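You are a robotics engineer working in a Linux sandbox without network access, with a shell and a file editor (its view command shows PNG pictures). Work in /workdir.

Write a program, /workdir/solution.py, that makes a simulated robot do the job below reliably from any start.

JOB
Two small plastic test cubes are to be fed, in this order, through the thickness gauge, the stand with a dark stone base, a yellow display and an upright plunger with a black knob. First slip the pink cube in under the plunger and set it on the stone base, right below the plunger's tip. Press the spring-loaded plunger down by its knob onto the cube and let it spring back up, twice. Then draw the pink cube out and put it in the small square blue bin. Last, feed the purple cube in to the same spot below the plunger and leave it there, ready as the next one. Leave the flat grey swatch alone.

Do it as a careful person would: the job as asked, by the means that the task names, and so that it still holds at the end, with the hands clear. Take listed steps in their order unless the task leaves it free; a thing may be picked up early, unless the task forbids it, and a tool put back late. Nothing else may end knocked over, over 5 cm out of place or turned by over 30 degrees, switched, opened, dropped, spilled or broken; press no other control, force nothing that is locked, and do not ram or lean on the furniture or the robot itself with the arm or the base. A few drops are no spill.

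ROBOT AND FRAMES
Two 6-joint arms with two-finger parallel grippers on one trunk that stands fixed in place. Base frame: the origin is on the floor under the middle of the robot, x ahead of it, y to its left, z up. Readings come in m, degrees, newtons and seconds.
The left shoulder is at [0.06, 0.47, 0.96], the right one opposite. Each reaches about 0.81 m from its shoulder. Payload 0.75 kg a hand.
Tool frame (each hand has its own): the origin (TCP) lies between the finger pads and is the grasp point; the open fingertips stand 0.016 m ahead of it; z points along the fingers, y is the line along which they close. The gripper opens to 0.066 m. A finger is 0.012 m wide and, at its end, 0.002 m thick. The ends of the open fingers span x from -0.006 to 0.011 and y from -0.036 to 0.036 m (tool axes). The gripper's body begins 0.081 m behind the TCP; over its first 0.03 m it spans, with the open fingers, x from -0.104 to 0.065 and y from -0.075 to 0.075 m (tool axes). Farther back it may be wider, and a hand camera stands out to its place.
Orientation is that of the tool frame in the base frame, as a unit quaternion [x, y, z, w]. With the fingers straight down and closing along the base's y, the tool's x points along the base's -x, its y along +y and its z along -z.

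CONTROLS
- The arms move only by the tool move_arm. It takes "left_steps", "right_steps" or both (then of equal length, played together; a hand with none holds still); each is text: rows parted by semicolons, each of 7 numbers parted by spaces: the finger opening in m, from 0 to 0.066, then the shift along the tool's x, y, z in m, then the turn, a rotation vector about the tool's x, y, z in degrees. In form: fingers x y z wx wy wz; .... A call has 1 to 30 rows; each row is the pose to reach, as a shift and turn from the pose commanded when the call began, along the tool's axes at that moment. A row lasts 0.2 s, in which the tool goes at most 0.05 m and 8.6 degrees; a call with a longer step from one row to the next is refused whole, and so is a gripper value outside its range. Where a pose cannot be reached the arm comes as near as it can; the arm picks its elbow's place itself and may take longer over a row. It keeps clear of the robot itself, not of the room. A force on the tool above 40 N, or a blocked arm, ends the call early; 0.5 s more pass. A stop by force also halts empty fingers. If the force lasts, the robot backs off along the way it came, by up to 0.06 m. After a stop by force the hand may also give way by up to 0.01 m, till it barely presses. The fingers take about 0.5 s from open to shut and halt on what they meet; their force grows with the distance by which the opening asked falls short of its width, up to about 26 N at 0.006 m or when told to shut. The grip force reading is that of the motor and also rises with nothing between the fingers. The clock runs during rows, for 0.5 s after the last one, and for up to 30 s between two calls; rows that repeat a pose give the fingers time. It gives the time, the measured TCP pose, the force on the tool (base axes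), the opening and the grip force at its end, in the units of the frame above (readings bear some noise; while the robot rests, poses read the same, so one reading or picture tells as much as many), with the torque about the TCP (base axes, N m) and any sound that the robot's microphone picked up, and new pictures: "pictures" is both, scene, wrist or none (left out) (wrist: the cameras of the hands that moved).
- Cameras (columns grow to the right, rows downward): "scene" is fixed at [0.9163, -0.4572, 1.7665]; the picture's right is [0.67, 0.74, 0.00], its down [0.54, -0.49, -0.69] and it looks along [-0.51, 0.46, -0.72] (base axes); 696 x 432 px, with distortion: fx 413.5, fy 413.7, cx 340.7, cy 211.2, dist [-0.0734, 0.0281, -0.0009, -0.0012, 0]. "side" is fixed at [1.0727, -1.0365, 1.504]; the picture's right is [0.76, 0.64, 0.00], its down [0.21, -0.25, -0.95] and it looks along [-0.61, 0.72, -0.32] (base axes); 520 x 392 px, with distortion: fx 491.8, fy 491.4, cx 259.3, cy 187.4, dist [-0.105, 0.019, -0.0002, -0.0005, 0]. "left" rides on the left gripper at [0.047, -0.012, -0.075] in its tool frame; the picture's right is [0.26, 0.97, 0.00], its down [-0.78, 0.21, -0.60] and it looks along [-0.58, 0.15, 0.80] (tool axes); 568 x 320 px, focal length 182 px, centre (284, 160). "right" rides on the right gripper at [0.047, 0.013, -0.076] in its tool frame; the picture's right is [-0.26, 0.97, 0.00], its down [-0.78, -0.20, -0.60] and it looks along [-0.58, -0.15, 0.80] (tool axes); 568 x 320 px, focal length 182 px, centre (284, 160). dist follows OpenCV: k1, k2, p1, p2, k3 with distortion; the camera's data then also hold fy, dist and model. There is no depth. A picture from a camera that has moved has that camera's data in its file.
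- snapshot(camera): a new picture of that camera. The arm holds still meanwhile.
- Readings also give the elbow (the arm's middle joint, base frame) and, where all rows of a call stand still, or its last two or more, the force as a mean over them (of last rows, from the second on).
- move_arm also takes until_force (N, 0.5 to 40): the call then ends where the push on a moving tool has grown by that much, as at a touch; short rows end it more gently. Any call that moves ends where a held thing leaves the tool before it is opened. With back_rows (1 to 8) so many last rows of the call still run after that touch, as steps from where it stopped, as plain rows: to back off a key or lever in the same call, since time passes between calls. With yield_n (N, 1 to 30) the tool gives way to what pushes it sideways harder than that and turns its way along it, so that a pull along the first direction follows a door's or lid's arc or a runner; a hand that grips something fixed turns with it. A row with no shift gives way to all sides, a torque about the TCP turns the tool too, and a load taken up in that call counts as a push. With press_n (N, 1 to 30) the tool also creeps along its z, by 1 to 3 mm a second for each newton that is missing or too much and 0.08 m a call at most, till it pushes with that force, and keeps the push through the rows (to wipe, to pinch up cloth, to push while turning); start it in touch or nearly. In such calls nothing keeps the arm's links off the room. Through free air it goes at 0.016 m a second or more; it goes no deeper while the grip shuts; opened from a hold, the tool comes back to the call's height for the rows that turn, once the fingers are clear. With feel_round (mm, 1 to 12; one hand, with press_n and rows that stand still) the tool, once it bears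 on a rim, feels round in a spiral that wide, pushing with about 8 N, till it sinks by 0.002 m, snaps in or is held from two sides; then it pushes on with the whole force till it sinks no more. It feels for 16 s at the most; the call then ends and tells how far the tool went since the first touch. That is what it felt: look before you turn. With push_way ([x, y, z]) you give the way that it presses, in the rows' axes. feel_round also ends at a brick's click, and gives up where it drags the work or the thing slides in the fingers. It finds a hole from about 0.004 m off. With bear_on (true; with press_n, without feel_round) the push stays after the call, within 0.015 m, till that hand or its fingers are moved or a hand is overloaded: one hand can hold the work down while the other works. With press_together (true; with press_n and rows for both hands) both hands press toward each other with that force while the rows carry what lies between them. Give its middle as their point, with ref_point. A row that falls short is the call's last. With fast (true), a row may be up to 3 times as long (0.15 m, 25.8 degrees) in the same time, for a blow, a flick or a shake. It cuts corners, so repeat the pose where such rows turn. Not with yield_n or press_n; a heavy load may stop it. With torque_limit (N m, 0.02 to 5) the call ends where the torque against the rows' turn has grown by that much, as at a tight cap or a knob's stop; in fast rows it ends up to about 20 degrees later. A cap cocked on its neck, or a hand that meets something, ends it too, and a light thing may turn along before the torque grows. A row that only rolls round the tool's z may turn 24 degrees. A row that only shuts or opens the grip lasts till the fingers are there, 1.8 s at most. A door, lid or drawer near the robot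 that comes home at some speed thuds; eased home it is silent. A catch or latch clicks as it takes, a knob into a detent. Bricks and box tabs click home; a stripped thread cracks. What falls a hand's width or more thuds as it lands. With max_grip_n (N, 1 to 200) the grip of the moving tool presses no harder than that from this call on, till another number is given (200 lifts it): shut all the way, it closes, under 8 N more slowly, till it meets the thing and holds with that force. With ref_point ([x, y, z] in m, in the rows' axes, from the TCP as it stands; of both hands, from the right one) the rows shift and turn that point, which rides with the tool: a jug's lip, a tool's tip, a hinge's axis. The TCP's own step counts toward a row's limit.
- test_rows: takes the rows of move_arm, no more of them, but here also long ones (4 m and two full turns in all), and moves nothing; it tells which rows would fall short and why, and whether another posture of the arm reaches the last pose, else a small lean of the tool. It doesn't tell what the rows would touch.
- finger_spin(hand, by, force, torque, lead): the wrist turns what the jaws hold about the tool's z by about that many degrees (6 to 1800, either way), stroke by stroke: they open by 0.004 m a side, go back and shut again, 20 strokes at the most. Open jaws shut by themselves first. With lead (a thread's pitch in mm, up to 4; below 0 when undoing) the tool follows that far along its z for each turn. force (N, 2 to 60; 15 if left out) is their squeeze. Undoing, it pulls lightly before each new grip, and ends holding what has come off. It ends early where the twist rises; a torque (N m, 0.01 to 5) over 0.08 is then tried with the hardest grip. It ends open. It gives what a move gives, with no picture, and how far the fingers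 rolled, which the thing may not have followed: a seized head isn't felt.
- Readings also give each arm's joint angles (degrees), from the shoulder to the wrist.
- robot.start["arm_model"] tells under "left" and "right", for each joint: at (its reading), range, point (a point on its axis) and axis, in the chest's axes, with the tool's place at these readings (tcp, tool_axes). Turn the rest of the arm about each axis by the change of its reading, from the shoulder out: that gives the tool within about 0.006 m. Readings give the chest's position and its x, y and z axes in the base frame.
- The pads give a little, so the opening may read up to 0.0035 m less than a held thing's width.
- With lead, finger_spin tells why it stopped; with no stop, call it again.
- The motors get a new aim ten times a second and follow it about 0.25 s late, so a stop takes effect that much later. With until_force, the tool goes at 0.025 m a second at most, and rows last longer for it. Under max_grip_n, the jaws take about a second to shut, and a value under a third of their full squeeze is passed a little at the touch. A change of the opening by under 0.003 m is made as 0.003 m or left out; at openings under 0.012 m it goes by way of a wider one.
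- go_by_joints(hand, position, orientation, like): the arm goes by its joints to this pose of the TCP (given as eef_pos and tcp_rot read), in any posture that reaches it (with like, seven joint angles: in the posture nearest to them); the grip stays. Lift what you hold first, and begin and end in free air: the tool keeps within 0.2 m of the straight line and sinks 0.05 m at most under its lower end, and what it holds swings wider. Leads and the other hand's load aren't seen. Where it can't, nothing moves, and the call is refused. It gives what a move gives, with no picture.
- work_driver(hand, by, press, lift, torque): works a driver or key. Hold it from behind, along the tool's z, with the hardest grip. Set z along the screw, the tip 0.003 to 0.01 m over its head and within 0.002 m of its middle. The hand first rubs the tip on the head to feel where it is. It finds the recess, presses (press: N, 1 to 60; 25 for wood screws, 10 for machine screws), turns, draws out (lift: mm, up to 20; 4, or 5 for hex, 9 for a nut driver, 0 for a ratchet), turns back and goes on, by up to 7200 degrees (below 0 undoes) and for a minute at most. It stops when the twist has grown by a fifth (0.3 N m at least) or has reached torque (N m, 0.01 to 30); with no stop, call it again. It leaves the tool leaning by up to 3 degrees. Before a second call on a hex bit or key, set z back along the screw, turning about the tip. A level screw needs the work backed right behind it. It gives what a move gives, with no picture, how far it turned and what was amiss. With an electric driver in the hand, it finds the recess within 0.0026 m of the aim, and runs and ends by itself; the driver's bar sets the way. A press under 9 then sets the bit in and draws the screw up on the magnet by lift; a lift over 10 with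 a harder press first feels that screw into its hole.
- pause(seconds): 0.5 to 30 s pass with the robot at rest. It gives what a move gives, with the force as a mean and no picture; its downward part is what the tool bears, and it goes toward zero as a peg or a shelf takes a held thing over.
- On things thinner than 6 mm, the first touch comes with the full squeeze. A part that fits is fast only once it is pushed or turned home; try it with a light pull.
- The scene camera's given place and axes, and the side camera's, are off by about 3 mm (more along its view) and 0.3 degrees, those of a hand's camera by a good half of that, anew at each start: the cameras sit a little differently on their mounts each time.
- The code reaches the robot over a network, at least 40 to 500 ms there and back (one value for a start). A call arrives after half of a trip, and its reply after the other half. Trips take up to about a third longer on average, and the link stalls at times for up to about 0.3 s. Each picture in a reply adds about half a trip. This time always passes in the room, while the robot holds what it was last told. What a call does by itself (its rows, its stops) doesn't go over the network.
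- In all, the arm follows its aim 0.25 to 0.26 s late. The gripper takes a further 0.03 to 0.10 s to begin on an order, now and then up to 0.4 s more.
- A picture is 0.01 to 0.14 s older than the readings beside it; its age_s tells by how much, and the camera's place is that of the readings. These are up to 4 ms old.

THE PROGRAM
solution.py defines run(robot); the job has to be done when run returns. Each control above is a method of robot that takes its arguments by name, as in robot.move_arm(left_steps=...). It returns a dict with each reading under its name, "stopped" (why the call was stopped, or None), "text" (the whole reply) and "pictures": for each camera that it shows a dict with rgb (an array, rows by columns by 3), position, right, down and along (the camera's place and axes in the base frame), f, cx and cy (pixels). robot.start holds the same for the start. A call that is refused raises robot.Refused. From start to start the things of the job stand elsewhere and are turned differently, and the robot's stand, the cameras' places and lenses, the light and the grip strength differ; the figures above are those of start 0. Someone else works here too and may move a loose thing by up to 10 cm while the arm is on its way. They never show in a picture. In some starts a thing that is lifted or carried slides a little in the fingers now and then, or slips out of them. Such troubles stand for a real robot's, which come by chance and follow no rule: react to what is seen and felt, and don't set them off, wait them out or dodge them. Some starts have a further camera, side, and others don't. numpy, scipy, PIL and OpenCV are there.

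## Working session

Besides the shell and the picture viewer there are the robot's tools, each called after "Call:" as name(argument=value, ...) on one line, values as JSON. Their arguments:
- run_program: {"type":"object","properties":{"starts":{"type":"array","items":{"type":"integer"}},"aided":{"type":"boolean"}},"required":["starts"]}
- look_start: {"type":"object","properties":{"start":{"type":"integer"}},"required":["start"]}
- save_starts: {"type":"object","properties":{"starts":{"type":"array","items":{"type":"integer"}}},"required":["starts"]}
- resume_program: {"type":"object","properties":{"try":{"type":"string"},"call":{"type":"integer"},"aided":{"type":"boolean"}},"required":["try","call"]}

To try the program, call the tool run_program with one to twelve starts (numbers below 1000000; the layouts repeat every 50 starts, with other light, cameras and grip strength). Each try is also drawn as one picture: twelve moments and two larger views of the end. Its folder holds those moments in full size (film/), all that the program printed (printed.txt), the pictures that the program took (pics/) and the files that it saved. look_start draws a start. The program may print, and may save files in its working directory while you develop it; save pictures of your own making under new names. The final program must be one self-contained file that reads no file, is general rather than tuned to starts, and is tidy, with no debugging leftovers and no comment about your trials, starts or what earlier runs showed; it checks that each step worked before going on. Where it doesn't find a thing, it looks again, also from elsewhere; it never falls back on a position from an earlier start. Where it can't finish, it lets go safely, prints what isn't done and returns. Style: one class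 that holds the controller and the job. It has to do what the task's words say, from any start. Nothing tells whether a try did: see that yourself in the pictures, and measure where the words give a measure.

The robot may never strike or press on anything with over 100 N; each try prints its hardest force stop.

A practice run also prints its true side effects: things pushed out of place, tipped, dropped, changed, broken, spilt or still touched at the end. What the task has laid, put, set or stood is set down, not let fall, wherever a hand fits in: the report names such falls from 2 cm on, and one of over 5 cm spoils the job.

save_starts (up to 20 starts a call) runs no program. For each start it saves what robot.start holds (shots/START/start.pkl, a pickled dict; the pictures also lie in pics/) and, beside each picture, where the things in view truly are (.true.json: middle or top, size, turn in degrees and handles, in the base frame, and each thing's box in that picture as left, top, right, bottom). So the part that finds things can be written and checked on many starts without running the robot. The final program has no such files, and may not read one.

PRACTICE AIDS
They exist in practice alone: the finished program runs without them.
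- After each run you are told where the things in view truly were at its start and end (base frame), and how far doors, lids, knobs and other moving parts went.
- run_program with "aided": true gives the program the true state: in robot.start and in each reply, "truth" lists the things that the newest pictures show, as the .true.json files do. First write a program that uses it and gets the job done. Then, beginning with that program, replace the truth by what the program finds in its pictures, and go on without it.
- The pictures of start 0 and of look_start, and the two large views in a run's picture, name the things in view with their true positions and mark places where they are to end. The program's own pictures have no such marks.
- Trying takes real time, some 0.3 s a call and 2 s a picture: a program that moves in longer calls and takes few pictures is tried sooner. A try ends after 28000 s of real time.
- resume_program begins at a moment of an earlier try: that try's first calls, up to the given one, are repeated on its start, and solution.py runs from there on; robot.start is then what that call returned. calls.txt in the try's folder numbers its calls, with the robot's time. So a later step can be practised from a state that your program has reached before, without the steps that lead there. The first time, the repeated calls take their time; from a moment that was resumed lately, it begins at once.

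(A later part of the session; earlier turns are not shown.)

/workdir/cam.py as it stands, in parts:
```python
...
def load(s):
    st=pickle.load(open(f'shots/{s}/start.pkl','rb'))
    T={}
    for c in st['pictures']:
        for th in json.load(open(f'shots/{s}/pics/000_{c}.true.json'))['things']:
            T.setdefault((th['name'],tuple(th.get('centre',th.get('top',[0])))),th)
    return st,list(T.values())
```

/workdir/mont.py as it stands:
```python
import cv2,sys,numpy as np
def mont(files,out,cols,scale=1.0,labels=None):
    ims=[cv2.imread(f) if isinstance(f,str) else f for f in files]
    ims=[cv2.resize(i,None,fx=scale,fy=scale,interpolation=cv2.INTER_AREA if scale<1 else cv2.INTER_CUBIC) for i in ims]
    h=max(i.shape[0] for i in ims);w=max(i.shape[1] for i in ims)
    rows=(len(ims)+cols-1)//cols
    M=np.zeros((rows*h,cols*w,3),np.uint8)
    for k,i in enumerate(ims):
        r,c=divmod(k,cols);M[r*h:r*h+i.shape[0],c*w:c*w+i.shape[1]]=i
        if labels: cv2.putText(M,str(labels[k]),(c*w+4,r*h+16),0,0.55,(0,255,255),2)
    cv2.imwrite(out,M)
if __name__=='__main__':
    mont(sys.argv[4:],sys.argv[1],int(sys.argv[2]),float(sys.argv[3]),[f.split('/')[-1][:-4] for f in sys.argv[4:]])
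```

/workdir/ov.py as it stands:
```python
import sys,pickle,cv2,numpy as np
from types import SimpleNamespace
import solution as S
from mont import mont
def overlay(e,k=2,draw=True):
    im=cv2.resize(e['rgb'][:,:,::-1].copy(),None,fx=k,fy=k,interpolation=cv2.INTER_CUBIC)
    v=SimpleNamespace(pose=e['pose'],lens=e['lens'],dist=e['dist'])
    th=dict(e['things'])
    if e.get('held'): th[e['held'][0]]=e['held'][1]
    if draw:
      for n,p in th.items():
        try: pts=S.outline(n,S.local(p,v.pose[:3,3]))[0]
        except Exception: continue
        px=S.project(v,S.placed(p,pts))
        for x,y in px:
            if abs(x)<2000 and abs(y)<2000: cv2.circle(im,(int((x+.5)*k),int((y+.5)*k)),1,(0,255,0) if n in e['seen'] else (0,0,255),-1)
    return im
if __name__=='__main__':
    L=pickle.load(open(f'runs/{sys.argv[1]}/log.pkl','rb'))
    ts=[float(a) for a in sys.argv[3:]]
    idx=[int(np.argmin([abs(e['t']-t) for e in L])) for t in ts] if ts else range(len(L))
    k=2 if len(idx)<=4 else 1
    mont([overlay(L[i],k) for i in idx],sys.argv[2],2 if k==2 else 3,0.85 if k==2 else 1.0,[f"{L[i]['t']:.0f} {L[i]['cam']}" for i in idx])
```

View /workdir/w/a.png

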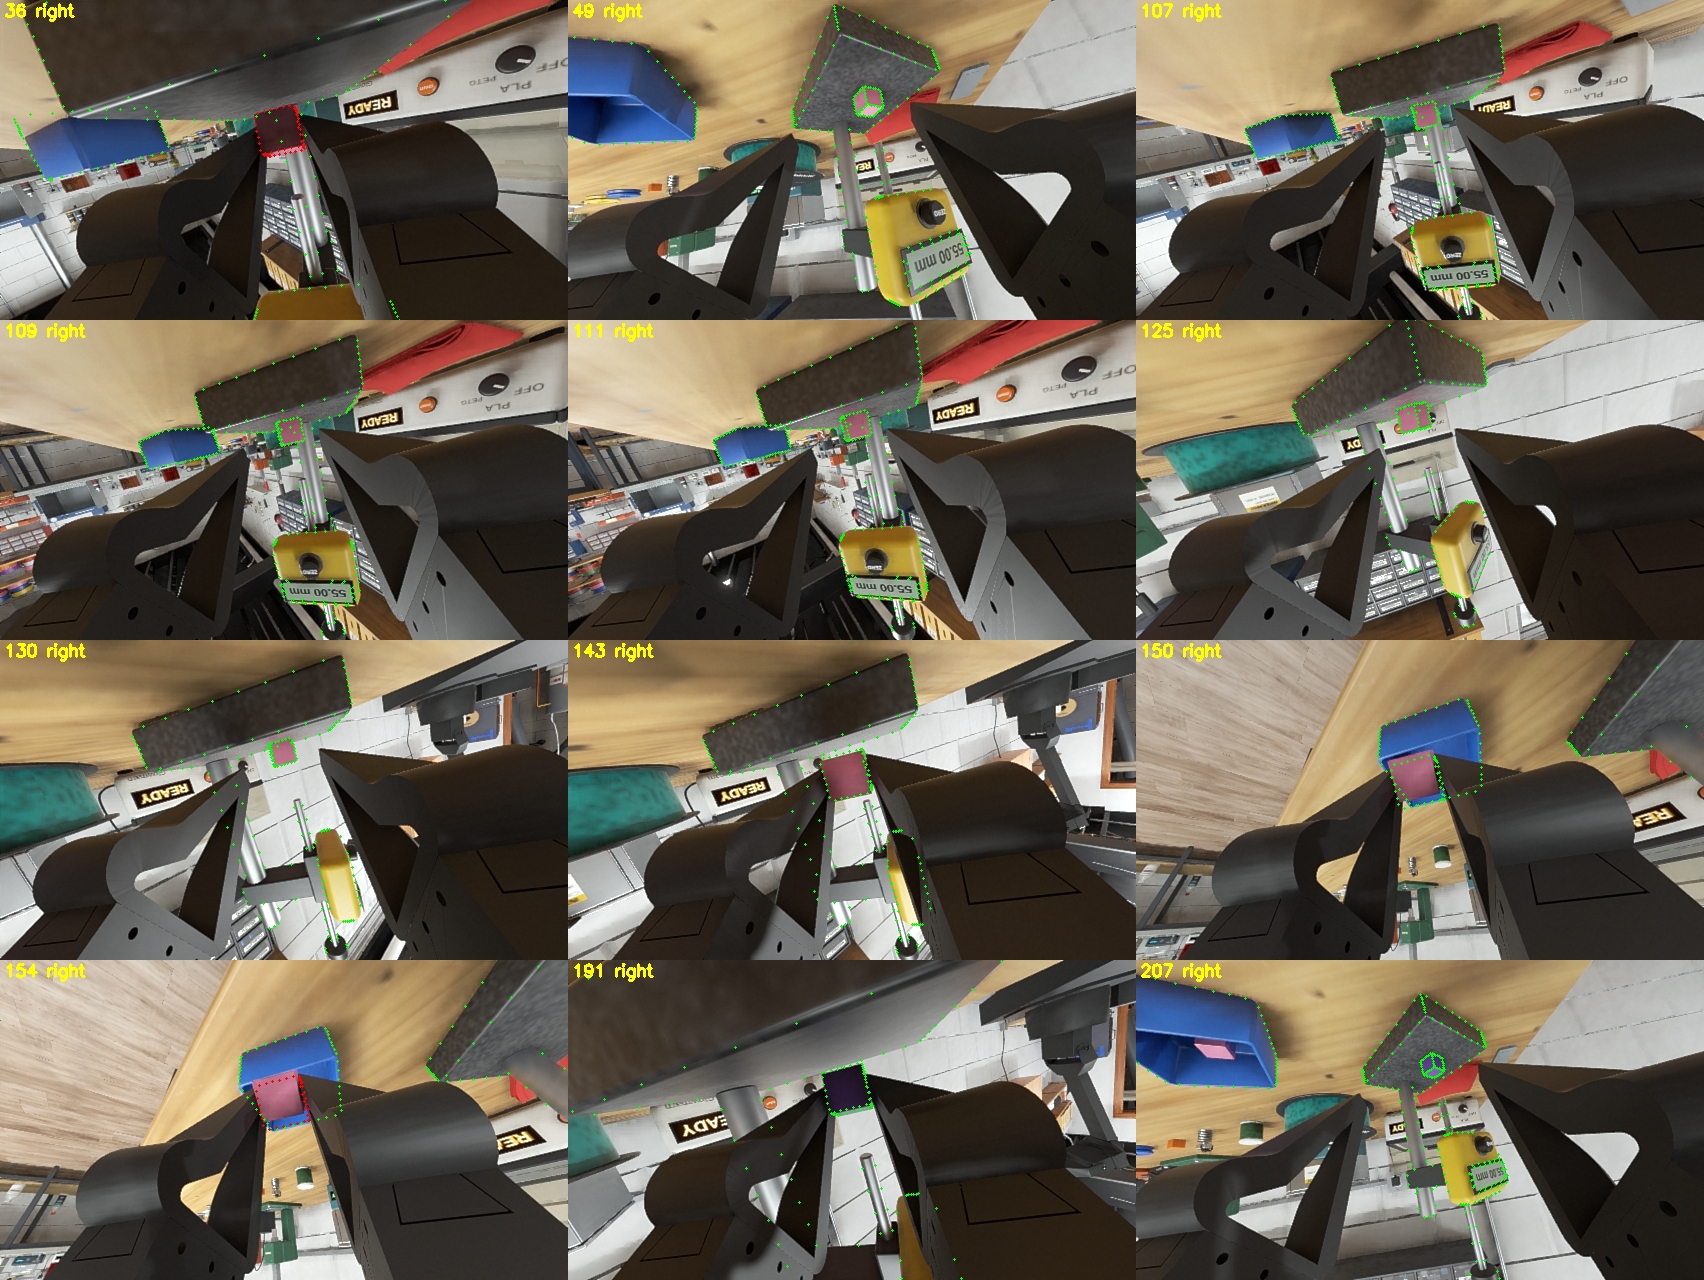

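Call:
run_program(starts=[1,2,3,4,7,12])

```text
start 1: the program ran to its end; ended at 104 s after 69 calls; force stops 0; side effects: none; picture: runs/007_start1/film.png
truly, at the start (base frame, m): calibration cube middle [0.362, -0.109, 0.87], turned 11.0 degrees; thickness gauge anvil top [0.469, 0.059, 0.891], turned -45.0 degrees; thickness gauge plunger middle [0.466, 0.056, 1.077], slid to -0.0 (shut 0.0, open 0.055); printed tray middle [0.65, 0.023, 0.882], turned 173.0 degrees; calibration cube middle [0.392, -0.048, 0.87], turned -113.0 degrees; cable clip middle [0.423, 0.541, 1.346], turned 8.0 degrees; filament dryer lid middle [0.48, 0.438, 1.008], turned to -0.0 degrees (shut 0.0, open 100.0); cable clip middle [0.425, 0.585, 1.346], turned 9.0 degrees; cable clip middle [0.471, 0.542, 1.346], turned -18.0 degrees; hardware cabinet clips drawer middle [0.45, 0.588, 1.353], slid to 0.0 (shut 0.0, open 0.129); calibration cube middle [0.531, 0.535, 1.349], turned 3.0 degrees; filament dryer middle [0.48, 0.44, 0.907], turned 0.0 degrees; dryer heat dial middle [0.398, 0.296, 0.9], turned to 0.0 degrees (shut 0.0, open 120.0); hardware cabinet belts drawer middle [0.45, 0.588, 1.425], slid to 0.0 (shut 0.0, open 0.129); calibration cube middle [0.563, 0.537, 1.349], turned -6.0 degrees; filament dryer start button middle [0.468, 0.304, 0.905], slid to -0.0 (shut 0.0, open 0.005)
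truly, at the end (base frame, m): calibration cube middle [0.468, 0.06, 0.901], turned 29.0 degrees; thickness gauge anvil top [0.469, 0.059, 0.891], turned -45.0 degrees; thickness gauge plunger middle [0.466, 0.056, 1.077], slid to -0.0 (shut 0.0, open 0.055); printed tray middle [0.65, 0.023, 0.882], turned 173.0 degrees; calibration cube middle [0.392, -0.048, 0.87], turned -113.0 degrees; cable clip middle [0.423, 0.541, 1.346], turned 8.0 degrees; filament dryer lid middle [0.48, 0.438, 1.008], turned to -0.0 degrees (shut 0.0, open 100.0); cable clip middle [0.425, 0.585, 1.346], turned 9.0 degrees; cable clip middle [0.471, 0.542, 1.346], turned -18.0 degrees; hardware cabinet clips drawer middle [0.45, 0.588, 1.353], slid to 0.0 (shut 0.0, open 0.129); calibration cube middle [0.531, 0.535, 1.349], turned 3.0 degrees; filament dryer middle [0.48, 0.44, 0.907], turned 0.0 degrees; dryer heat dial middle [0.398, 0.296, 0.9], turned to 0.0 degrees (shut 0.0, open 120.0); hardware cabinet belts drawer middle [0.45, 0.588, 1.425], slid to 0.0 (shut 0.0, open 0.129); calibration cube middle [0.563, 0.537, 1.349], turned -6.0 degrees; filament dryer start button middle [0.468, 0.304, 0.905], slid to -0.0 (shut 0.0, open 0.005)
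truly, parts that move: thickness gauge plunger slides from 0 (shut) to 55 (open) mm: -0 at the start, -0 to 35.4 on the way, -0 at the end; filament dryer lid turns from 0 (shut) to 100 (open) degrees: -0 at the start, -0 to -0 on the way, -0 at the end; hardware cabinet clips drawer slides from 0 (shut) to 129 (open) mm: 0 at the start, 0 to 0 on the way, 0 at the end; dryer heat dial turns from 0 (shut) to 120 (open) degrees: 0 at the start, 0 to 0 on the way, 0 at the end; hardware cabinet belts drawer slides from 0 (shut) to 129 (open) mm: 0 at the start, 0 to 0 on the way, 0 at the end; filament dryer start button slides from 0 (shut) to 5 (open) mm: -0 at the start, -0 to -0 on the way, -0 at the end; thickness gauge zero button slides from 0 (shut) to 5 (open) mm: -0 at the start, -0 to -0 on the way, -0 at the end
F [1.4, 0.6, 4.3]
depths [-5.4  0.7  3.1 10.1 15.2 21.1 22.3 27.1 28.5 31.  31.8 32. ] [1.4, 0.6, 4.3]
   glide [452.4, 50.1, 1169.0] miss [-2.0, 2.3, -1.5] F [-12.7, -18.4, -10.7] w 0.0
   glide [452.4, 50.1, 1167.0] miss [-1.5, 1.7, -2.6] F [13.2, 22.4, 7.6] w 0.0
   glide [452.4, 50.1, 1167.0] miss [0.3, -0.2, 1.2] F [13.2, 20.1, 7.3] w 0.0
   glide [452.6, 50.3, 1159.0] miss [0.6, -0.2, 0.9] F [13.7, 19.8, 6.8] w 0.0
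   push at [453.2, 50.8, 1154.7] miss [0.5, 0.4, 0.9] F [13.5, 20.3, 7.6]
   push at [452.6, 50.1, 1149.0] miss [-0.3, -0.4, 0.3] F [15.2, 20.5, 7.3]
   push at [452.6, 50.9, 1143.2] miss [-0.3, 0.3, 0.2] F [13.4, 20.5, 7.3]
   push at [452.7, 50.2, 1139.4] miss [-0.4, -0.4, 2.2] F [12.4, 18.4, 6.4]
   push at [453.9, 48.7, 1136.4] miss [0.8, -2.1, 3.0] F [11.1, 16.5, 5.7]
   push at [453.2, 50.0, 1134.1] miss [0.0, -0.8, 3.7] F [9.7, 14.0, 7.1]
   push at [452.3, 50.6, 1129.8] miss [-1.0, -0.3, 1.6] F [5.8, 7.5, 2.6]
   push at [451.7, 51.2, 1127.0] miss [-1.6, 0.3, 3.1] F [6.9, 10.9, 6.5]
   push at [453.0, 50.0, 1126.3] miss [-0.3, -0.9, 5.3] F [4.5, 8.2, 6.2]
   push at [452.8, 50.1, 1125.5] miss [-0.6, -0.9, 5.1] F [1.1, 1.4, 6.0]
   push at [452.6, 51.3, 1122.0] miss [-0.8, 0.3, 2.4] F [1.0, 3.1, 8.6]
   push at [452.3, 51.2, 1121.2] miss [-1.2, 0.1, 5.1] F [-3.1, -4.6, 5.2]
   push at [453.8, 50.9, 1121.1] miss [0.3, -0.1, 5.8] F [0.8, 0.5, 8.4]
depths [-6.9 -1.8  4.   9.7 13.5 16.5 18.8 23.1 25.9 26.6 27.4 30.9 31.7 31.8] [0.8, 0.5, 8.4]
   glide [452.4, 50.1, 1169.0] miss [0.9, -1.4, -1.3] F [-11.6, -17.9, -9.0] w 0.0
   glide [409.8, 7.1, 1177.0] miss [0.8, -0.8, 1.7] F [12.3, 16.1, 5.5] w 0.0
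[94] travel right [390.0, -45.0, 994.0] az 50 pitch 50 q [53.0, 13.0, 95.0, -3.0, 32.0, 5.0] miss [-1.5, 0.0, -2.2]
[94] look right ['bin', 'gauge', 'pink'] bin [651.7, 28.4, 859.6]/84 gauge [464.4, 61.6, 890.8]/45 pink [460.4, 59.1, 903.3]/27 err [0.9, -0.5, 0.4, -1.4, -0.0, 0.9] [0.3, 1.0, 1.3]
after pressing 0.004340276416698089
done: press the plunger twice
put the pink cube in the bin: no clear way for the hand
put the pink cube in the bin: no clear way for the hand
put the pink cube in the bin: no clear way for the hand
put the pink cube in the bin: no clear way for the hand
put the pink cube in the bin: no clear way for the hand
[104] travel right [284.0, -389.0, 1158.0] az -81 pitch 89 q [21.0, -21.0, 90.0, -1.0, 109.0, 1.0] miss [-4.9, 0.3, 8.9]
not done: put the pink cube in the bin
not done: set the purple cube under the plunger

start 2: the program ran to its end; ended at 98 s after 48 calls; force stops 0; side effects: cube is still touched; picture: runs/007_start2/film.png
truly, at the start (base frame, m): calibration cube middle [0.349, 0.023, 0.87], turned 25.0 degrees; thickness gauge anvil top [0.469, 0.059, 0.891], turned -45.0 degrees; thickness gauge plunger middle [0.466, 0.056, 1.077], slid to -0.0 (shut 0.0, open 0.055); printed tray middle [0.57, -0.065, 0.882], turned 90.0 degrees; calibration cube middle [0.381, -0.079, 0.87], turned -150.0 degrees; cable clip middle [0.423, 0.541, 1.346], turned 8.0 degrees; filament dryer lid middle [0.48, 0.438, 1.008], turned to -0.0 degrees (shut 0.0, open 100.0); cable clip middle [0.425, 0.585, 1.346], turned 9.0 degrees; cable clip middle [0.471, 0.542, 1.346], turned -18.0 degrees; hardware cabinet clips drawer middle [0.45, 0.588, 1.353], slid to 0.0 (shut 0.0, open 0.129); calibration cube middle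 [0.531, 0.535, 1.349], turned 3.0 degrees; filament dryer middle [0.48, 0.44, 0.907], turned 0.0 degrees; hardware cabinet belts drawer middle [0.45, 0.588, 1.425], slid to 0.0 (shut 0.0, open 0.129); dryer heat dial middle [0.398, 0.296, 0.9], turned to 0.0 degrees (shut 0.0, open 120.0); calibration cube middle [0.563, 0.537, 1.349], turned -6.0 degrees; filament dryer start button middle [0.468, 0.304, 0.905], slid to -0.0 (shut 0.0, open 0.005)
truly, at the end (base frame, m): calibration cube middle [0.275, -0.389, 1.154], turned 29.0 degrees; thickness gauge anvil top [0.469, 0.059, 0.891], turned -45.0 degrees; thickness gauge plunger middle [0.466, 0.056, 1.077], slid to -0.0 (shut 0.0, open 0.055); printed tray middle [0.57, -0.065, 0.882], turned 90.0 degrees; calibration cube middle [0.381, -0.079, 0.87], turned -150.0 degrees; cable clip middle [0.423, 0.541, 1.346], turned 8.0 degrees; filament dryer lid middle [0.48, 0.438, 1.008], turned to -0.0 degrees (shut 0.0, open 100.0); cable clip middle [0.425, 0.585, 1.346], turned 9.0 degrees; cable clip middle [0.471, 0.542, 1.346], turned -18.0 degrees; hardware cabinet clips drawer middle [0.45, 0.588, 1.353], slid to 0.0 (shut 0.0, open 0.129); calibration cube middle [0.531, 0.535, 1.349], turned 3.0 degrees; filament dryer middle [0.48, 0.44, 0.907], turned 0.0 degrees; hardware cabinet belts drawer middle [0.45, 0.588, 1.425], slid to 0.0 (shut 0.0, open 0.129); dryer heat dial middle [0.398, 0.296, 0.9], turned to 0.0 degrees (shut 0.0, open 120.0); calibration cube middle [0.563, 0.537, 1.349], turned -6.0 degrees; filament dryer start button middle [0.468, 0.304, 0.905], slid to -0.0 (shut 0.0, open 0.005)
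truly, parts that move: thickness gauge plunger slides from 0 (shut) to 55 (open) mm: -0 at the start, -0 to -0 on the way, -0 at the end; filament dryer lid turns from 0 (shut) to 100 (open) degrees: -0 at the start, -0 to -0 on the way, -0 at the end; hardware cabinet clips drawer slides from 0 (shut) to 129 (open) mm: 0 at the start, 0 to 0 on the way, 0 at the end; hardware cabinet belts drawer slides from 0 (shut) to 129 (open) mm: 0 at the start, 0 to 0 on the way, 0 at the end; dryer heat dial turns from 0 (shut) to 120 (open) degrees: 0 at the start, 0 to 0 on the way, 0 at the end; filament dryer start button slides from 0 (shut) to 5 (open) mm: -0 at the start, -0 to -0 on the way, -0 at the end; thickness gauge zero button slides from 0 (shut) to 5 (open) mm: -0 at the start, -0 to -0 on the way, -0 at the end
, -0.5, 932.6] miss [0.1, 0.8, 3.0] F [7.7, 15.1, -8.1] w 0.0418
[65] travel right [395.0, -43.0, 995.0] az 50 pitch 50 q [52.0, 13.0, 94.0, -3.0, 33.0, 4.0] miss [-0.1, -2.1, 0.4]
[65] look right ['bin', 'gauge', 'pink'] bin [570.4, -62.5, 861.2]/90 gauge [468.3, 62.4, 890.8]/45 pink [464.6, 58.5, 903.0]/33 err [-0.8, -0.2, -0.3, 2.4, 0.8, -1.5] [2.7, 0.9, -3.3]
the pink cube rests 5.0 mm from the spot below the tip
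set the pink cube under the plunger: the pink cube isn't right below the tip
[72] travel right [397.0, 15.0, 926.0] az 33 pitch 22 q [65.0, 28.0, 101.0, -114.0, 32.0, 131.0] miss [-0.2, 1.7, 5.0]
[72] look right ['bin', 'gauge', 'pink'] bin [573.2, -63.0, 861.2]/0 gauge [468.4, 62.4, 890.8]/45 pink [460.8, 56.9, 902.3]/30 err [-0.8, -0.2, -0.3, 2.4, 0.8, -1.5] [2.7, 0.9, -3.4]
   glide [432.0, 38.2, 916.0] miss [-0.6, -1.3, -2.6] F [-8.3, -15.4, 4.1] w 0.0418
[76] look right ['bin', 'gauge', 'pink'] bin [573.8, -79.5, 861.7]/61 gauge [468.4, 62.4, 890.8]/45 pink [461.9, 57.7, 901.2]/30 err [-0.8, -0.2, -0.3, 2.4, 0.8, -1.5] [2.7, 0.9, -3.3]
   glide [456.0, 53.9, 909.4] miss [0.7, -0.9, -1.3] F [-9.9, -15.8, 4.2] w 0.0418
   glide [456.0, 53.9, 909.4] miss [0.7, 0.5, 0.4] F [1.5, 0.6, -6.8] w 0.0418
   glide [394.4, 13.8, 924.1] miss [-0.6, -0.5, -3.0] F [7.6, 13.8, -7.5] w 0.0191
[86] look right ['bin', 'gauge'] bin [572.8, -62.4, 861.0]/1 gauge [468.4, 62.4, 890.8]/45 err [-0.8, -0.2, -0.3, 2.4, 0.8, -1.5] [2.7, 0.9, -3.3]
set the pink cube under the plunger: the pink cube isn't seen in the fingers
[86] look right ['bin', 'gauge'] bin [572.9, -62.4, 861.0]/1 gauge [468.4, 62.4, 890.8]/45 err [-0.8, -0.2, -0.2, 2.4, 0.8, -1.5] [2.7, 0.9, -3.3]
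set the pink cube under the plunger: the pink cube isn't seen in the fingers
[86] look right ['bin', 'gauge'] bin [572.6, -62.4, 861.1]/91 gauge [468.4, 62.4, 890.8]/45 err [-0.8, -0.2, -0.2, 2.4, 0.8, -1.5] [2.7, 0.9, -3.3]
set the pink cube under the plunger: the pink cube isn't seen in the fingers
[86] look right ['bin', 'gauge'] bin [572.6, -62.4, 861.1]/1 gauge [468.3, 62.4, 890.8]/45 err [-0.8, -0.2, -0.2, 2.4, 0.8, -1.5] [2.7, 0.8, -3.3]
set the pink cube under the plunger: the pink cube isn't seen in the fingers
[98] travel right [282.0, -385.0, 1161.0] az 124 pitch 88 q [19.0, -21.0, 90.0, 2.0, 110.0, -2.0] miss [-6.5, -1.6, 7.0]
not done: set the pink cube under the plunger
not done: press the plunger twice
not done: put the pink cube in the bin
not done: set the purple cube under the plunger

start 3: the program ran to its end; ended at 41 s after 25 calls; force stops 0; side effects: cube is still touched; picture: runs/007_start3/film.png
truly, at the start (base frame, m): calibration cube middle [0.351, -0.021, 0.87], turned -34.0 degrees; thickness gauge anvil top [0.515, -0.007, 0.891], turned -90.0 degrees; thickness gauge plunger middle [0.511, -0.007, 1.077], slid to -0.0 (shut 0.0, open 0.055); printed tray middle [0.6, -0.182, 0.882], turned 99.0 degrees; calibration cube middle [0.373, -0.054, 0.87], turned -107.0 degrees
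truly, at the end (base frame, m): calibration cube middle [0.272, 0.387, 1.153], turned -25.0 degrees; thickness gauge anvil top [0.515, -0.007, 0.891], turned -90.0 degrees; thickness gauge plunger middle [0.511, -0.007, 1.077], slid to -0.0 (shut 0.0, open 0.055); printed tray middle [0.6, -0.182, 0.882], turned 99.0 degrees; calibration cube middle [0.373, -0.054, 0.87], turned -107.0 degrees; colour swatch middle [0.488, 0.148, 0.862], turned 45.0 degrees
truly, parts that move: thickness gauge plunger slides from 0 (shut) to 55 (open) mm: -0 at the start, -0 to -0 on the way, -0 at the end; thickness gauge zero button slides from 0 (shut) to 5 (open) mm: -0 at the start, -0 to -0 on the way, -0 at the end; dryer heat dial turns from 0 (shut) to 120 (open) degrees: 0 at the start, 0 to 0 on the way, 0 at the end; filament dryer start button slides from 0 (shut) to 5 (open) mm: -0 at the start, -0 to -0 on the way, -0 at the end; filament dryer lid turns from 0 (shut) to 100 (open) degrees: -0 at the start, -0 to -0 on the way, -0 at the end
.3, 868.4]/70 err [1.1, -0.2, -0.1, -2.7, -1.0, 0.5] [0.8, -0.7, -2.1]
   glide [335.8, -10.3, 899.6] miss [1.1, 1.5, -1.2] F [-6.9, 12.1, 4.2] w 0.0421
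[23] look left ['bin', 'gauge', 'pink', 'purple'] bin [613.2, -190.8, 860.8]/10 gauge [522.1, -9.4, 891.0]/-0 pink [355.3, -23.6, 869.9]/56 purple [381.0, -59.2, 869.0]/-9 err [1.0, -0.3, 0.0, -2.7, -1.1, 0.5] [0.7, -0.7, -2.1]
   glide [351.8, -21.2, 879.8] miss [-0.7, 1.0, -1.7] F [-5.1, 12.7, 4.3] w 0.0421
   glide [351.8, -21.2, 879.8] miss [1.6, 0.1, 0.3] F [-0.6, 0.9, -6.1] w 0.0421
   glide [351.8, -21.2, 879.8] miss [0.1, 1.2, -1.5] F [6.2, -14.7, -7.2] w 0.0421
   glide [351.8, -21.2, 879.8] miss [-0.7, -2.1, 2.3] F [1.6, -4.3, -6.7] w 0.0421
   glide [351.8, -21.2, 879.8] miss [0.6, -2.0, 3.3] F [4.4, -14.5, -3.7] w 0.0421
   glide [351.9, -23.1, 913.1] miss [-1.9, 1.4, -6.2] F [-0.2, -1.8, -9.3] w 0.0189
[32] look left ['bin', 'gauge', 'purple'] bin [716.8, -234.5, 857.3]/33 gauge [522.1, -9.3, 891.0]/-0 purple [381.0, -59.2, 869.0]/-9 err [1.1, -0.3, 0.0, -2.7, -1.1, 0.6] [0.7, -0.6, -2.1]
set the pink cube under the plunger: the pink cube isn't seen in the fingers
[32] look left ['bin', 'gauge', 'purple'] bin [707.9, -231.0, 857.0]/32 gauge [522.1, -9.3, 891.0]/-0 purple [381.0, -59.2, 869.0]/-9 err [1.1, -0.3, 0.0, -2.7, -1.1, 0.6] [0.7, -0.6, -2.0]
set the pink cube under the plunger: the pink cube isn't seen in the fingers
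[32] look left ['bin', 'gauge', 'purple'] bin [689.7, -206.0, 858.7]/66 gauge [522.1, -9.3, 891.0]/-0 purple [379.6, -56.3, 869.4]/72 err [1.1, -0.3, 0.0, -2.7, -1.1, 0.7] [0.7, -0.6, -2.0]
set the pink cube under the plunger: the pink cube isn't seen in the fingers
[32] look left ['bin', 'gauge', 'purple'] bin [724.2, -237.6, 856.7]/34 gauge [522.2, -9.3, 891.0]/-0 purple [379.4, -56.2, 869.3]/67 err [1.0, -0.3, 0.1, -2.7, -1.1, 0.7] [0.6, -0.6, -2.0]
set the pink cube under the plunger: the pink cube isn't seen in the fingers
[32] look left ['bin', 'gauge', 'purple'] bin [717.8, -235.0, 856.6]/32 gauge [522.2, -9.3, 891.0]/-0 purple [379.6, -56.0, 869.2]/71 err [1.0, -0.3, 0.1, -2.7, -1.1, 0.7] [0.6, -0.6, -2.0]
set the pink cube under the plunger: the pink cube isn't seen in the fingers
[41] travel left [287.0, 383.0, 1159.0] az -92 pitch 87 q [-19.0, -21.0, 91.0, -3.0, 108.0, 1.0] miss [-5.1, -0.5, 5.5]
not done: set the pink cube under the plunger
not done: press the plunger twice
not done: put the pink cube in the bin
not done: set the purple cube under the plunger

start 4: the program ran to its end; ended at 44 s after 25 calls; force stops 0; side effects: none; picture: runs/007_start4/film.png
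truly, at the start (base frame, m): calibration cube middle [0.387, 0.009, 0.87], turned -21.0 degrees; thickness gauge anvil top [0.469, 0.109, 0.891], turned -45.0 degrees; thickness gauge plunger middle [0.466, 0.106, 1.077], slid to -0.0 (shut 0.0, open 0.055); printed tray middle [0.644, 0.064, 0.882], turned 148.0 degrees; calibration cube middle [0.455, -0.041, 0.87], turned -9.0 degrees; filament dryer lid middle [0.48, 0.488, 1.008], turned to -0.0 degrees (shut 0.0, open 100.0); cable clip middle [0.423, 0.591, 1.346], turned 8.0 degrees; cable clip middle [0.471, 0.592, 1.346], turned -18.0 degrees; hardware cabinet clips drawer middle [0.45, 0.638, 1.353], slid to 0.0 (shut 0.0, open 0.129); dryer heat dial middle [0.398, 0.346, 0.9], turned to 0.0 degrees (shut 0.0, open 120.0); filament dryer middle [0.48, 0.49, 0.907], turned 0.0 degrees; calibration cube middle [0.531, 0.585, 1.349], turned 3.0 degrees; filament dryer start button middle [0.468, 0.354, 0.905], slid to -0.0 (shut 0.0, open 0.005); calibration cube middle [0.563, 0.587, 1.349], turned -6.0 degrees; hardware cabinet belts drawer middle [0.45, 0.638, 1.425], slid to 0.0 (shut 0.0, open 0.129); hardware cabinet cubes drawer middle [0.565, 0.638, 1.353], slid to 0.0 (shut 0.0, open 0.129)
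truly, at the end (base frame, m): calibration cube middle [0.387, 0.009, 0.87], turned -21.0 degrees; thickness gauge anvil top [0.469, 0.109, 0.891], turned -45.0 degrees; thickness gauge plunger middle [0.466, 0.106, 1.077], slid to -0.0 (shut 0.0, open 0.055); printed tray middle [0.644, 0.064, 0.882], turned 148.0 degrees; calibration cube middle [0.455, -0.041, 0.87], turned -9.0 degrees; filament dryer lid middle [0.48, 0.488, 1.008], turned to -0.0 degrees (shut 0.0, open 100.0); cable clip middle [0.423, 0.591, 1.346], turned 8.0 degrees; cable clip middle [0.471, 0.592, 1.346], turned -18.0 degrees; hardware cabinet clips drawer middle [0.45, 0.638, 1.353], slid to 0.0 (shut 0.0, open 0.129); dryer heat dial middle [0.398, 0.346, 0.9], turned to 0.0 degrees (shut 0.0, open 120.0); filament dryer middle [0.48, 0.49, 0.907], turned 0.0 degrees; calibration cube middle [0.531, 0.585, 1.349], turned 3.0 degrees; filament dryer start button middle [0.468, 0.354, 0.905], slid to -0.0 (shut 0.0, open 0.005); calibration cube middle [0.563, 0.587, 1.349], turned -6.0 degrees; hardware cabinet belts drawer middle [0.45, 0.638, 1.425], slid to 0.0 (shut 0.0, open 0.129); hardware cabinet cubes drawer middle [0.565, 0.638, 1.353], slid to 0.0 (shut 0.0, open 0.129)
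truly, parts that move: thickness gauge plunger slides from 0 (shut) to 55 (open) mm: -0 at the start, -0 to -0 on the way, -0 at the end; filament dryer lid turns from 0 (shut) to 100 (open) degrees: -0 at the start, -0 to -0 on the way, -0 at the end; hardware cabinet clips drawer slides from 0 (shut) to 129 (open) mm: 0 at the start, 0 to 0 on the way, 0 at the end; dryer heat dial turns from 0 (shut) to 120 (open) degrees: 0 at the start, 0 to 0 on the way, 0 at the end; filament dryer start button slides from 0 (shut) to 5 (open) mm: -0 at the start, -0 to -0 on the way, -0 at the end; hardware cabinet belts drawer slides from 0 (shut) to 129 (open) mm: 0 at the start, 0 to 0 on the way, 0 at the end; hardware cabinet cubes drawer slides from 0 (shut) to 129 (open) mm: 0 at the start, 0 to 0 on the way, 0 at the end; thickness gauge zero button slides from 0 (shut) to 5 (open) mm: -0 at the start, -0 to -0 on the way, -0 at the end
pitch 35 q [77.0, 48.0, 55.0, -55.0, 85.0, 103.0] miss [0.4, -0.3, -0.8]
[24] look right ['gauge', 'purple'] gauge [474.5, 113.3, 891.0]/46 purple [463.7, -39.2, 870.3]/78 err [0.8, 0.3, -0.2, -0.6, -3.1, 3.9] [-0.7, 0.3, -0.2]
set the pink cube under the plunger: the pink cube is no longer in sight
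[24] look scene ['bin', 'pink', 'purple'] bin [650.0, 70.8, 859.3]/57 pink [386.3, 9.3, 869.2]/71 purple [463.7, -39.2, 870.3]/78 
[27] travel right [332.0, 28.0, 932.0] az -19 pitch 39 q [77.0, 49.0, 50.0, -50.0, 88.0, 102.0] miss [-0.8, 0.6, -0.3]
[27] look right ['gauge', 'purple'] gauge [474.5, 113.4, 891.0]/46 purple [464.0, -39.3, 870.2]/-11 err [0.8, 0.3, -0.2, -0.6, -3.1, 3.9] [-0.8, 0.3, -0.1]
set the pink cube under the plunger: the pink cube is no longer in sight
[27] look scene ['bin', 'pink', 'purple'] bin [645.2, 71.4, 852.2]/58 pink [386.1, 9.2, 869.4]/71 purple [464.0, -39.3, 870.2]/-11 
[30] travel right [332.0, 28.0, 932.0] az -19 pitch 39 q [77.0, 51.0, 48.0, -50.0, 90.0, 101.0] miss [0.1, 0.6, -0.9]
[30] look right ['gauge', 'purple'] gauge [474.5, 113.4, 891.0]/46 purple [464.3, -39.2, 870.1]/-9 err [0.8, 0.3, -0.2, -0.6, -3.1, 3.9] [-0.7, 0.3, -0.1]
set the pink cube under the plunger: the pink cube is no longer in sight
[30] look scene ['bin', 'pink', 'purple'] bin [644.9, 70.8, 853.0]/58 pink [386.0, 8.7, 870.0]/70 purple [464.3, -39.2, 870.1]/-9 
[33] travel right [332.0, 28.0, 933.0] az -20 pitch 39 q [77.0, 50.0, 50.0, -50.0, 89.0, 101.0] miss [0.2, 0.1, -4.3]
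[33] look right ['gauge', 'purple'] gauge [474.5, 113.3, 891.0]/46 purple [464.3, -39.5, 870.1]/-10 err [0.8, 0.3, -0.2, -0.6, -3.1, 3.9] [-0.7, 0.3, -0.2]
set the pink cube under the plunger: the pink cube is no longer in sight
[33] look scene ['bin', 'pink', 'purple'] bin [645.2, 71.3, 852.3]/58 pink [386.2, 9.3, 869.2]/67 purple [464.3, -39.5, 870.1]/-10 
[36] travel right [332.0, 28.0, 932.0] az -19 pitch 39 q [77.0, 49.0, 51.0, -51.0, 88.0, 101.0] miss [0.1, 0.2, 0.8]
[36] look right ['gauge', 'purple'] gauge [474.5, 113.4, 891.0]/46 purple [465.2, -39.9, 869.7]/-11 err [0.8, 0.3, -0.2, -0.6, -3.0, 3.9] [-0.7, 0.3, -0.2]
set the pink cube under the plunger: the pink cube is no longer in sight
[44] travel right [296.0, -382.0, 1158.0] az 8 pitch 87 q [21.0, -21.0, 92.0, -1.0, 106.0, 4.0] miss [-7.9, -3.0, 4.0]
not done: set the pink cube under the plunger
not done: press the plunger twice
not done: put the pink cube in the bin
not done: set the purple cube under the plunger

start 7: the program ran to its end; ended at 157 s after 79 calls; force stops 0; side effects: none; picture: runs/007_start7/film.png
truly, at the start (base frame, m): calibration cube middle [0.431, 0.193, 0.87], turned -145.0 degrees; thickness gauge anvil top [0.515, 0.134, 0.891], turned -90.0 degrees; thickness gauge plunger middle [0.511, 0.134, 1.077], slid to -0.0 (shut 0.0, open 0.055); printed tray middle [0.595, -0.034, 0.882], turned -35.0 degrees; calibration cube middle [0.396, 0.085, 0.87], turned 141.0 degrees; colour swatch middle [0.488, 0.29, 0.862], turned 45.0 degrees; thickness gauge zero button middle [0.473, 0.134, 1.012], slid to -0.0 (shut 0.0, open 0.005); dryer heat dial middle [0.632, 0.352, 0.9], turned to 0.0 degrees (shut 0.0, open 120.0)
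truly, at the end (base frame, m): calibration cube middle [0.515, 0.133, 0.901], turned -170.0 degrees; thickness gauge anvil top [0.515, 0.134, 0.891], turned -90.0 degrees; thickness gauge plunger middle [0.511, 0.134, 1.077], slid to -0.0 (shut 0.0, open 0.055); printed tray middle [0.595, -0.034, 0.882], turned -35.0 degrees; calibration cube middle [0.342, 0.137, 0.87], turned 138.0 degrees; thickness gauge zero button middle [0.473, 0.134, 1.012], slid to -0.0 (shut 0.0, open 0.005); colour swatch middle [0.488, 0.29, 0.862], turned 45.0 degrees; thickness gauge middle [0.533, 0.134, 0.972], turned -90.0 degrees; dryer heat dial middle [0.632, 0.352, 0.9], turned to 0.0 degrees (shut 0.0, open 120.0)
truly, parts that move: thickness gauge plunger slides from 0 (shut) to 55 (open) mm: -0 at the start, -0 to 35.5 on the way, -0 at the end; thickness gauge zero button slides from 0 (shut) to 5 (open) mm: -0 at the start, -0 to -0 on the way, -0 at the end; dryer heat dial turns from 0 (shut) to 120 (open) degrees: 0 at the start, 0 to 0 on the way, 0 at the end; filament dryer start button slides from 0 (shut) to 5 (open) mm: -0 at the start, -0 to -0 on the way, -0 at the end; filament dryer lid turns from 0 (shut) to 100 (open) degrees: -0 at the start, -0 to -0 on the way, -0 at the end; ultrasonic timer dial turns from 0 (shut) to 60 (open) degrees: 0 at the start, 0 to 0 on the way, 0 at the end
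.4, -1.2, -3.9] F [1.0, -1.8, -9.6] w 0.0
   glide [501.9, 138.2, 1167.0] miss [0.3, 0.6, 2.2] F [4.7, -2.2, -3.6] w 0.0
   glide [502.2, 138.2, 1159.0] miss [0.1, 0.2, 2.2] F [2.5, 0.1, 7.2] w 0.0
   glide [502.2, 138.2, 1159.0] miss [1.6, 0.7, -2.2] F [-9.5, 4.9, -3.6] w 0.0
   glide [502.2, 138.2, 1159.0] miss [0.2, -1.8, -0.9] F [17.4, -9.0, 4.6] w 0.0
   glide [502.2, 138.2, 1159.0] miss [0.2, -0.9, 0.2] F [11.4, -9.3, 0.3] w 0.0
   push at [500.4, 138.2, 1155.1] miss [-1.9, -0.0, 1.9] F [16.7, -9.6, 4.9]
   push at [501.7, 139.7, 1152.1] miss [-0.8, 1.5, 2.9] F [13.5, -9.2, 5.1]
   push at [502.5, 139.9, 1151.4] miss [-0.1, 1.6, 5.2] F [11.4, -4.7, 5.8]
   push at [502.0, 140.5, 1147.9] miss [-0.7, 2.2, 2.4] F [6.9, -3.5, 2.4]
   push at [501.1, 138.4, 1147.8] miss [-1.6, 0.2, 5.8] F [6.3, -2.1, 6.7]
   push at [501.4, 138.9, 1144.9] miss [-1.3, 0.6, 2.9] F [-5.1, 3.6, 0.6]
   push at [500.8, 136.4, 1141.4] miss [-2.1, -1.8, 2.5] F [2.3, -0.7, 7.9]
   push at [503.5, 138.4, 1135.5] miss [0.6, 0.2, -0.1] F [1.9, -0.7, 7.0]
   push at [503.6, 139.2, 1130.0] miss [0.5, 0.9, 0.5] F [0.8, -0.2, 7.5]
   push at [503.9, 138.5, 1124.0] miss [0.6, 0.2, 0.0] F [2.5, -0.2, 7.9]
   push at [503.8, 138.9, 1120.0] miss [0.3, 0.6, 2.0] F [4.1, -0.8, 9.0]
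   push at [503.5, 137.9, 1119.8] miss [-0.1, -0.4, 5.8] F [-0.2, -1.2, 8.3]
   push at [503.7, 138.1, 1119.5] miss [0.0, -0.2, 5.6] F [4.7, -0.7, 14.4]
depths [-6.3 -2.2  0.9  1.5  5.   5.1  8.1 11.5 17.5 23.  29.1 33.1 33.1 33.5] [4.7, -0.7, 14.4]
   glide [501.9, 138.2, 1169.0] miss [-1.3, 1.3, 2.0] F [1.7, -1.5, -8.7] w 0.0
   glide [463.5, 184.3, 1177.0] miss [1.3, 1.3, 1.3] F [13.8, -9.1, 4.7] w 0.0
[140] travel left [459.0, 195.0, 972.0] az -40 pitch 50 q [-32.0, 4.0, 111.0, -12.0, 25.0, 17.0] miss [-0.4, 3.0, 1.3]
[140] look left ['gauge', 'pink'] gauge [515.9, 131.9, 890.9]/-0 pink [513.7, 131.8, 903.0]/10 err [0.4, -0.2, -0.0, -1.1, -0.1, 0.3] [1.1, -2.6, 0.4]
after pressing 0.001757828692035017
done: press the plunger twice
put the pink cube in the bin: no clear way for the hand
put the pink cube in the bin: no clear way for the hand
put the pink cube in the bin: no clear way for the hand
put the pink cube in the bin: no clear way for the hand
put the pink cube in the bin: no clear way for the hand
[157] travel left [285.0, 386.0, 1159.0] az -115 pitch 89 q [-19.0, -21.0, 91.0, -0.0, 108.0, -0.0] miss [-1.9, 5.1, 3.6]
not done: put the pink cube in the bin
not done: set the purple cube under the plunger

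start 12: the program ran to its end; ended at 96 s after 53 calls; force stops 0; side effects: none; picture: runs/007_start12/film.png
truly, at the start (base frame, m): calibration cube middle [0.369, -0.108, 0.87], turned -11.0 degrees; thickness gauge anvil top [0.469, 0.059, 0.891], turned -45.0 degrees; thickness gauge plunger middle [0.466, 0.056, 1.077], slid to -0.0 (shut 0.0, open 0.055); printed tray middle [0.663, -0.051, 0.882], turned 115.0 degrees; calibration cube middle [0.407, -0.1, 0.87], turned 24.0 degrees; cable clip middle [0.423, 0.541, 1.346], turned 8.0 degrees; filament dryer lid middle [0.48, 0.438, 1.008], turned to -0.0 degrees (shut 0.0, open 100.0); cable clip middle [0.425, 0.585, 1.346], turned 9.0 degrees; cable clip middle [0.471, 0.542, 1.346], turned -18.0 degrees; hardware cabinet clips drawer middle [0.45, 0.588, 1.353], slid to 0.0 (shut 0.0, open 0.129); calibration cube middle [0.531, 0.535, 1.349], turned 3.0 degrees; filament dryer middle [0.48, 0.44, 0.907], turned 0.0 degrees; dryer heat dial middle [0.398, 0.296, 0.9], turned to 0.0 degrees (shut 0.0, open 120.0); hardware cabinet belts drawer middle [0.45, 0.588, 1.425], slid to 0.0 (shut 0.0, open 0.129); calibration cube middle [0.563, 0.537, 1.349], turned -6.0 degrees; filament dryer start button middle [0.468, 0.304, 0.905], slid to -0.0 (shut 0.0, open 0.005)
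truly, at the end (base frame, m): calibration cube middle [0.369, -0.108, 0.87], turned -11.0 degrees; thickness gauge anvil top [0.469, 0.059, 0.891], turned -45.0 degrees; thickness gauge plunger middle [0.466, 0.056, 1.077], slid to -0.0 (shut 0.0, open 0.055); printed tray middle [0.663, -0.051, 0.882], turned 115.0 degrees; calibration cube middle [0.407, -0.1, 0.87], turned 24.0 degrees; cable clip middle [0.423, 0.541, 1.346], turned 8.0 degrees; filament dryer lid middle [0.48, 0.438, 1.008], turned to -0.0 degrees (shut 0.0, open 100.0); cable clip middle [0.425, 0.585, 1.346], turned 9.0 degrees; cable clip middle [0.471, 0.542, 1.346], turned -18.0 degrees; hardware cabinet clips drawer middle [0.45, 0.588, 1.353], slid to 0.0 (shut 0.0, open 0.129); calibration cube middle [0.531, 0.535, 1.349], turned 3.0 degrees; filament dryer middle [0.48, 0.44, 0.907], turned 0.0 degrees; dryer heat dial middle [0.398, 0.296, 0.9], turned to 0.0 degrees (shut 0.0, open 120.0); hardware cabinet belts drawer middle [0.45, 0.588, 1.425], slid to 0.0 (shut 0.0, open 0.129); calibration cube middle [0.563, 0.537, 1.349], turned -6.0 degrees; filament dryer start button middle [0.468, 0.304, 0.905], slid to -0.0 (shut 0.0, open 0.005)
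truly, parts that move: thickness gauge plunger slides from 0 (shut) to 55 (open) mm: -0 at the start, -0 to -0 on the way, -0 at the end; filament dryer lid turns from 0 (shut) to 100 (open) degrees: -0 at the start, -0 to -0 on the way, -0 at the end; hardware cabinet clips drawer slides from 0 (shut) to 129 (open) mm: 0 at the start, 0 to 0 on the way, 0 at the end; dryer heat dial turns from 0 (shut) to 120 (open) degrees: 0 at the start, 0 to 0 on the way, 0 at the end; hardware cabinet belts drawer slides from 0 (shut) to 129 (open) mm: 0 at the start, 0 to 0 on the way, 0 at the end; filament dryer start button slides from 0 (shut) to 5 (open) mm: -0 at the start, -0 to -0 on the way, -0 at the end; thickness gauge zero button slides from 0 (shut) to 5 (open) mm: -0 at the start, -0 to -0 on the way, -0 at the end
2.4] F [1.4, -2.5, -8.3] w 0.0421
[71] travel right [354.0, -116.0, 933.0] az 24 pitch 35 q [63.0, 7.0, 124.0, -90.0, 31.0, 116.0] miss [-0.1, 0.5, 3.2]
[71] look right ['bin', 'gauge', 'pink', 'purple'] bin [674.8, -38.9, 859.0]/20 gauge [466.5, 69.3, 890.9]/46 pink [366.9, -101.3, 870.5]/-9 purple [406.0, -92.4, 869.9]/24 err [-0.5, -0.7, 0.2, 3.6, -1.2, 0.5] [-0.6, 1.4, 0.7]
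set the pink cube under the plunger: the pink cube doesn't stay in place
[74] travel right [310.0, -92.0, 933.0] az -9 pitch 35 q [78.0, 22.0, 103.0, -61.0, 69.0, 117.0] miss [0.8, -0.3, 0.8]
[74] look right ['gauge', 'pink', 'purple'] gauge [466.6, 69.4, 890.9]/46 pink [369.1, -100.3, 869.8]/80 purple [409.3, -91.9, 869.1]/25 err [-0.5, -0.6, 0.2, 3.5, -1.2, 0.5] [-0.6, 1.3, 0.7]
   glide [344.7, -96.2, 899.2] miss [0.2, 0.1, -0.5] F [-6.1, -12.4, 3.2] w 0.0421
[77] look right ['pink'] pink [407.2, -91.9, 870.1]/24 err [-0.5, -0.6, 0.2, 3.5, -1.2, 0.5] [-0.6, 1.3, 0.7]
   glide [311.9, -90.8, 932.4] miss [0.4, -0.6, -4.1] F [0.7, -3.4, -8.0] w 0.0421
[83] travel right [354.0, -116.0, 933.0] az 24 pitch 35 q [63.0, 7.0, 124.0, -91.0, 31.0, 115.0] miss [0.1, 1.4, 4.8]
[83] look right ['bin', 'gauge', 'pink', 'purple'] bin [672.8, -36.4, 859.0]/26 gauge [466.5, 69.4, 890.9]/46 pink [366.7, -101.2, 870.5]/-9 purple [406.0, -92.2, 869.7]/25 err [-0.5, -0.7, 0.2, 3.6, -1.2, 0.6] [-0.6, 1.4, 0.6]
[86] travel right [310.0, -92.0, 933.0] az -9 pitch 35 q [78.0, 22.0, 103.0, -61.0, 69.0, 118.0] miss [-1.5, -1.4, -1.3]
[86] look right ['gauge', 'purple'] gauge [466.6, 69.5, 890.9]/45 purple [409.1, -91.7, 869.1]/24 err [-0.5, -0.6, 0.2, 3.6, -1.2, 0.5] [-0.6, 1.4, 0.7]
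set the pink cube under the plunger: the pink cube is no longer in sight
[86] look scene ['bin', 'pink', 'purple'] bin [672.8, -36.4, 859.0]/26 pink [367.8, -100.5, 870.9]/76 purple [409.1, -91.7, 869.1]/24 
[89] travel right [312.0, -87.0, 934.0] az -14 pitch 35 q [78.0, 25.0, 97.0, -59.0, 73.0, 118.0] miss [0.1, 1.3, -0.4]
[89] look right ['gauge', 'purple'] gauge [466.7, 69.7, 891.0]/45 purple [409.0, -91.6, 869.1]/25 err [-0.5, -0.6, 0.2, 3.5, -1.2, 0.6] [-0.6, 1.3, 0.8]
set the pink cube under the plunger: the pink cube is no longer in sight
[96] travel right [285.0, -378.0, 1160.0] az 90 pitch 87 q [20.0, -21.0, 91.0, 3.0, 108.0, 0.0] miss [-2.5, -2.7, 2.5]
not done: set the pink cube under the plunger
not done: press the plunger twice
not done: put the pink cube in the bin
not done: set the purple cube under the plunger
```

```bash
cd /workdir && cat > crops.py <<'E'
import sys,pickle,cv2,numpy as np
from types import SimpleNamespace
import solution as S
from mont import mont
from ov import overlay
items=[]
for a in sys.argv[2:]:
    r,t=a.split(':'); L=pickle.load(open(f'runs/{r}/log.pkl','rb'))
    L=[e for e in L if e['cam'] in S.HANDS]
    e=L[int(np.argmin([abs(e['t']-float(t)) for e in L]))]; items.append((a,overlay(e,1)))
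mont([i for _,i in items],sys.argv[1],3,1.0,[a for a,_ in items])
E
python3 crops.py w/a.png 007_start2:86 007_start3:32 007_start4:24 007_start12:71 007_start12:77 007_start12:86 007_start2:65 007_start2:76 007_start3:23
```

```text
(no output)
```

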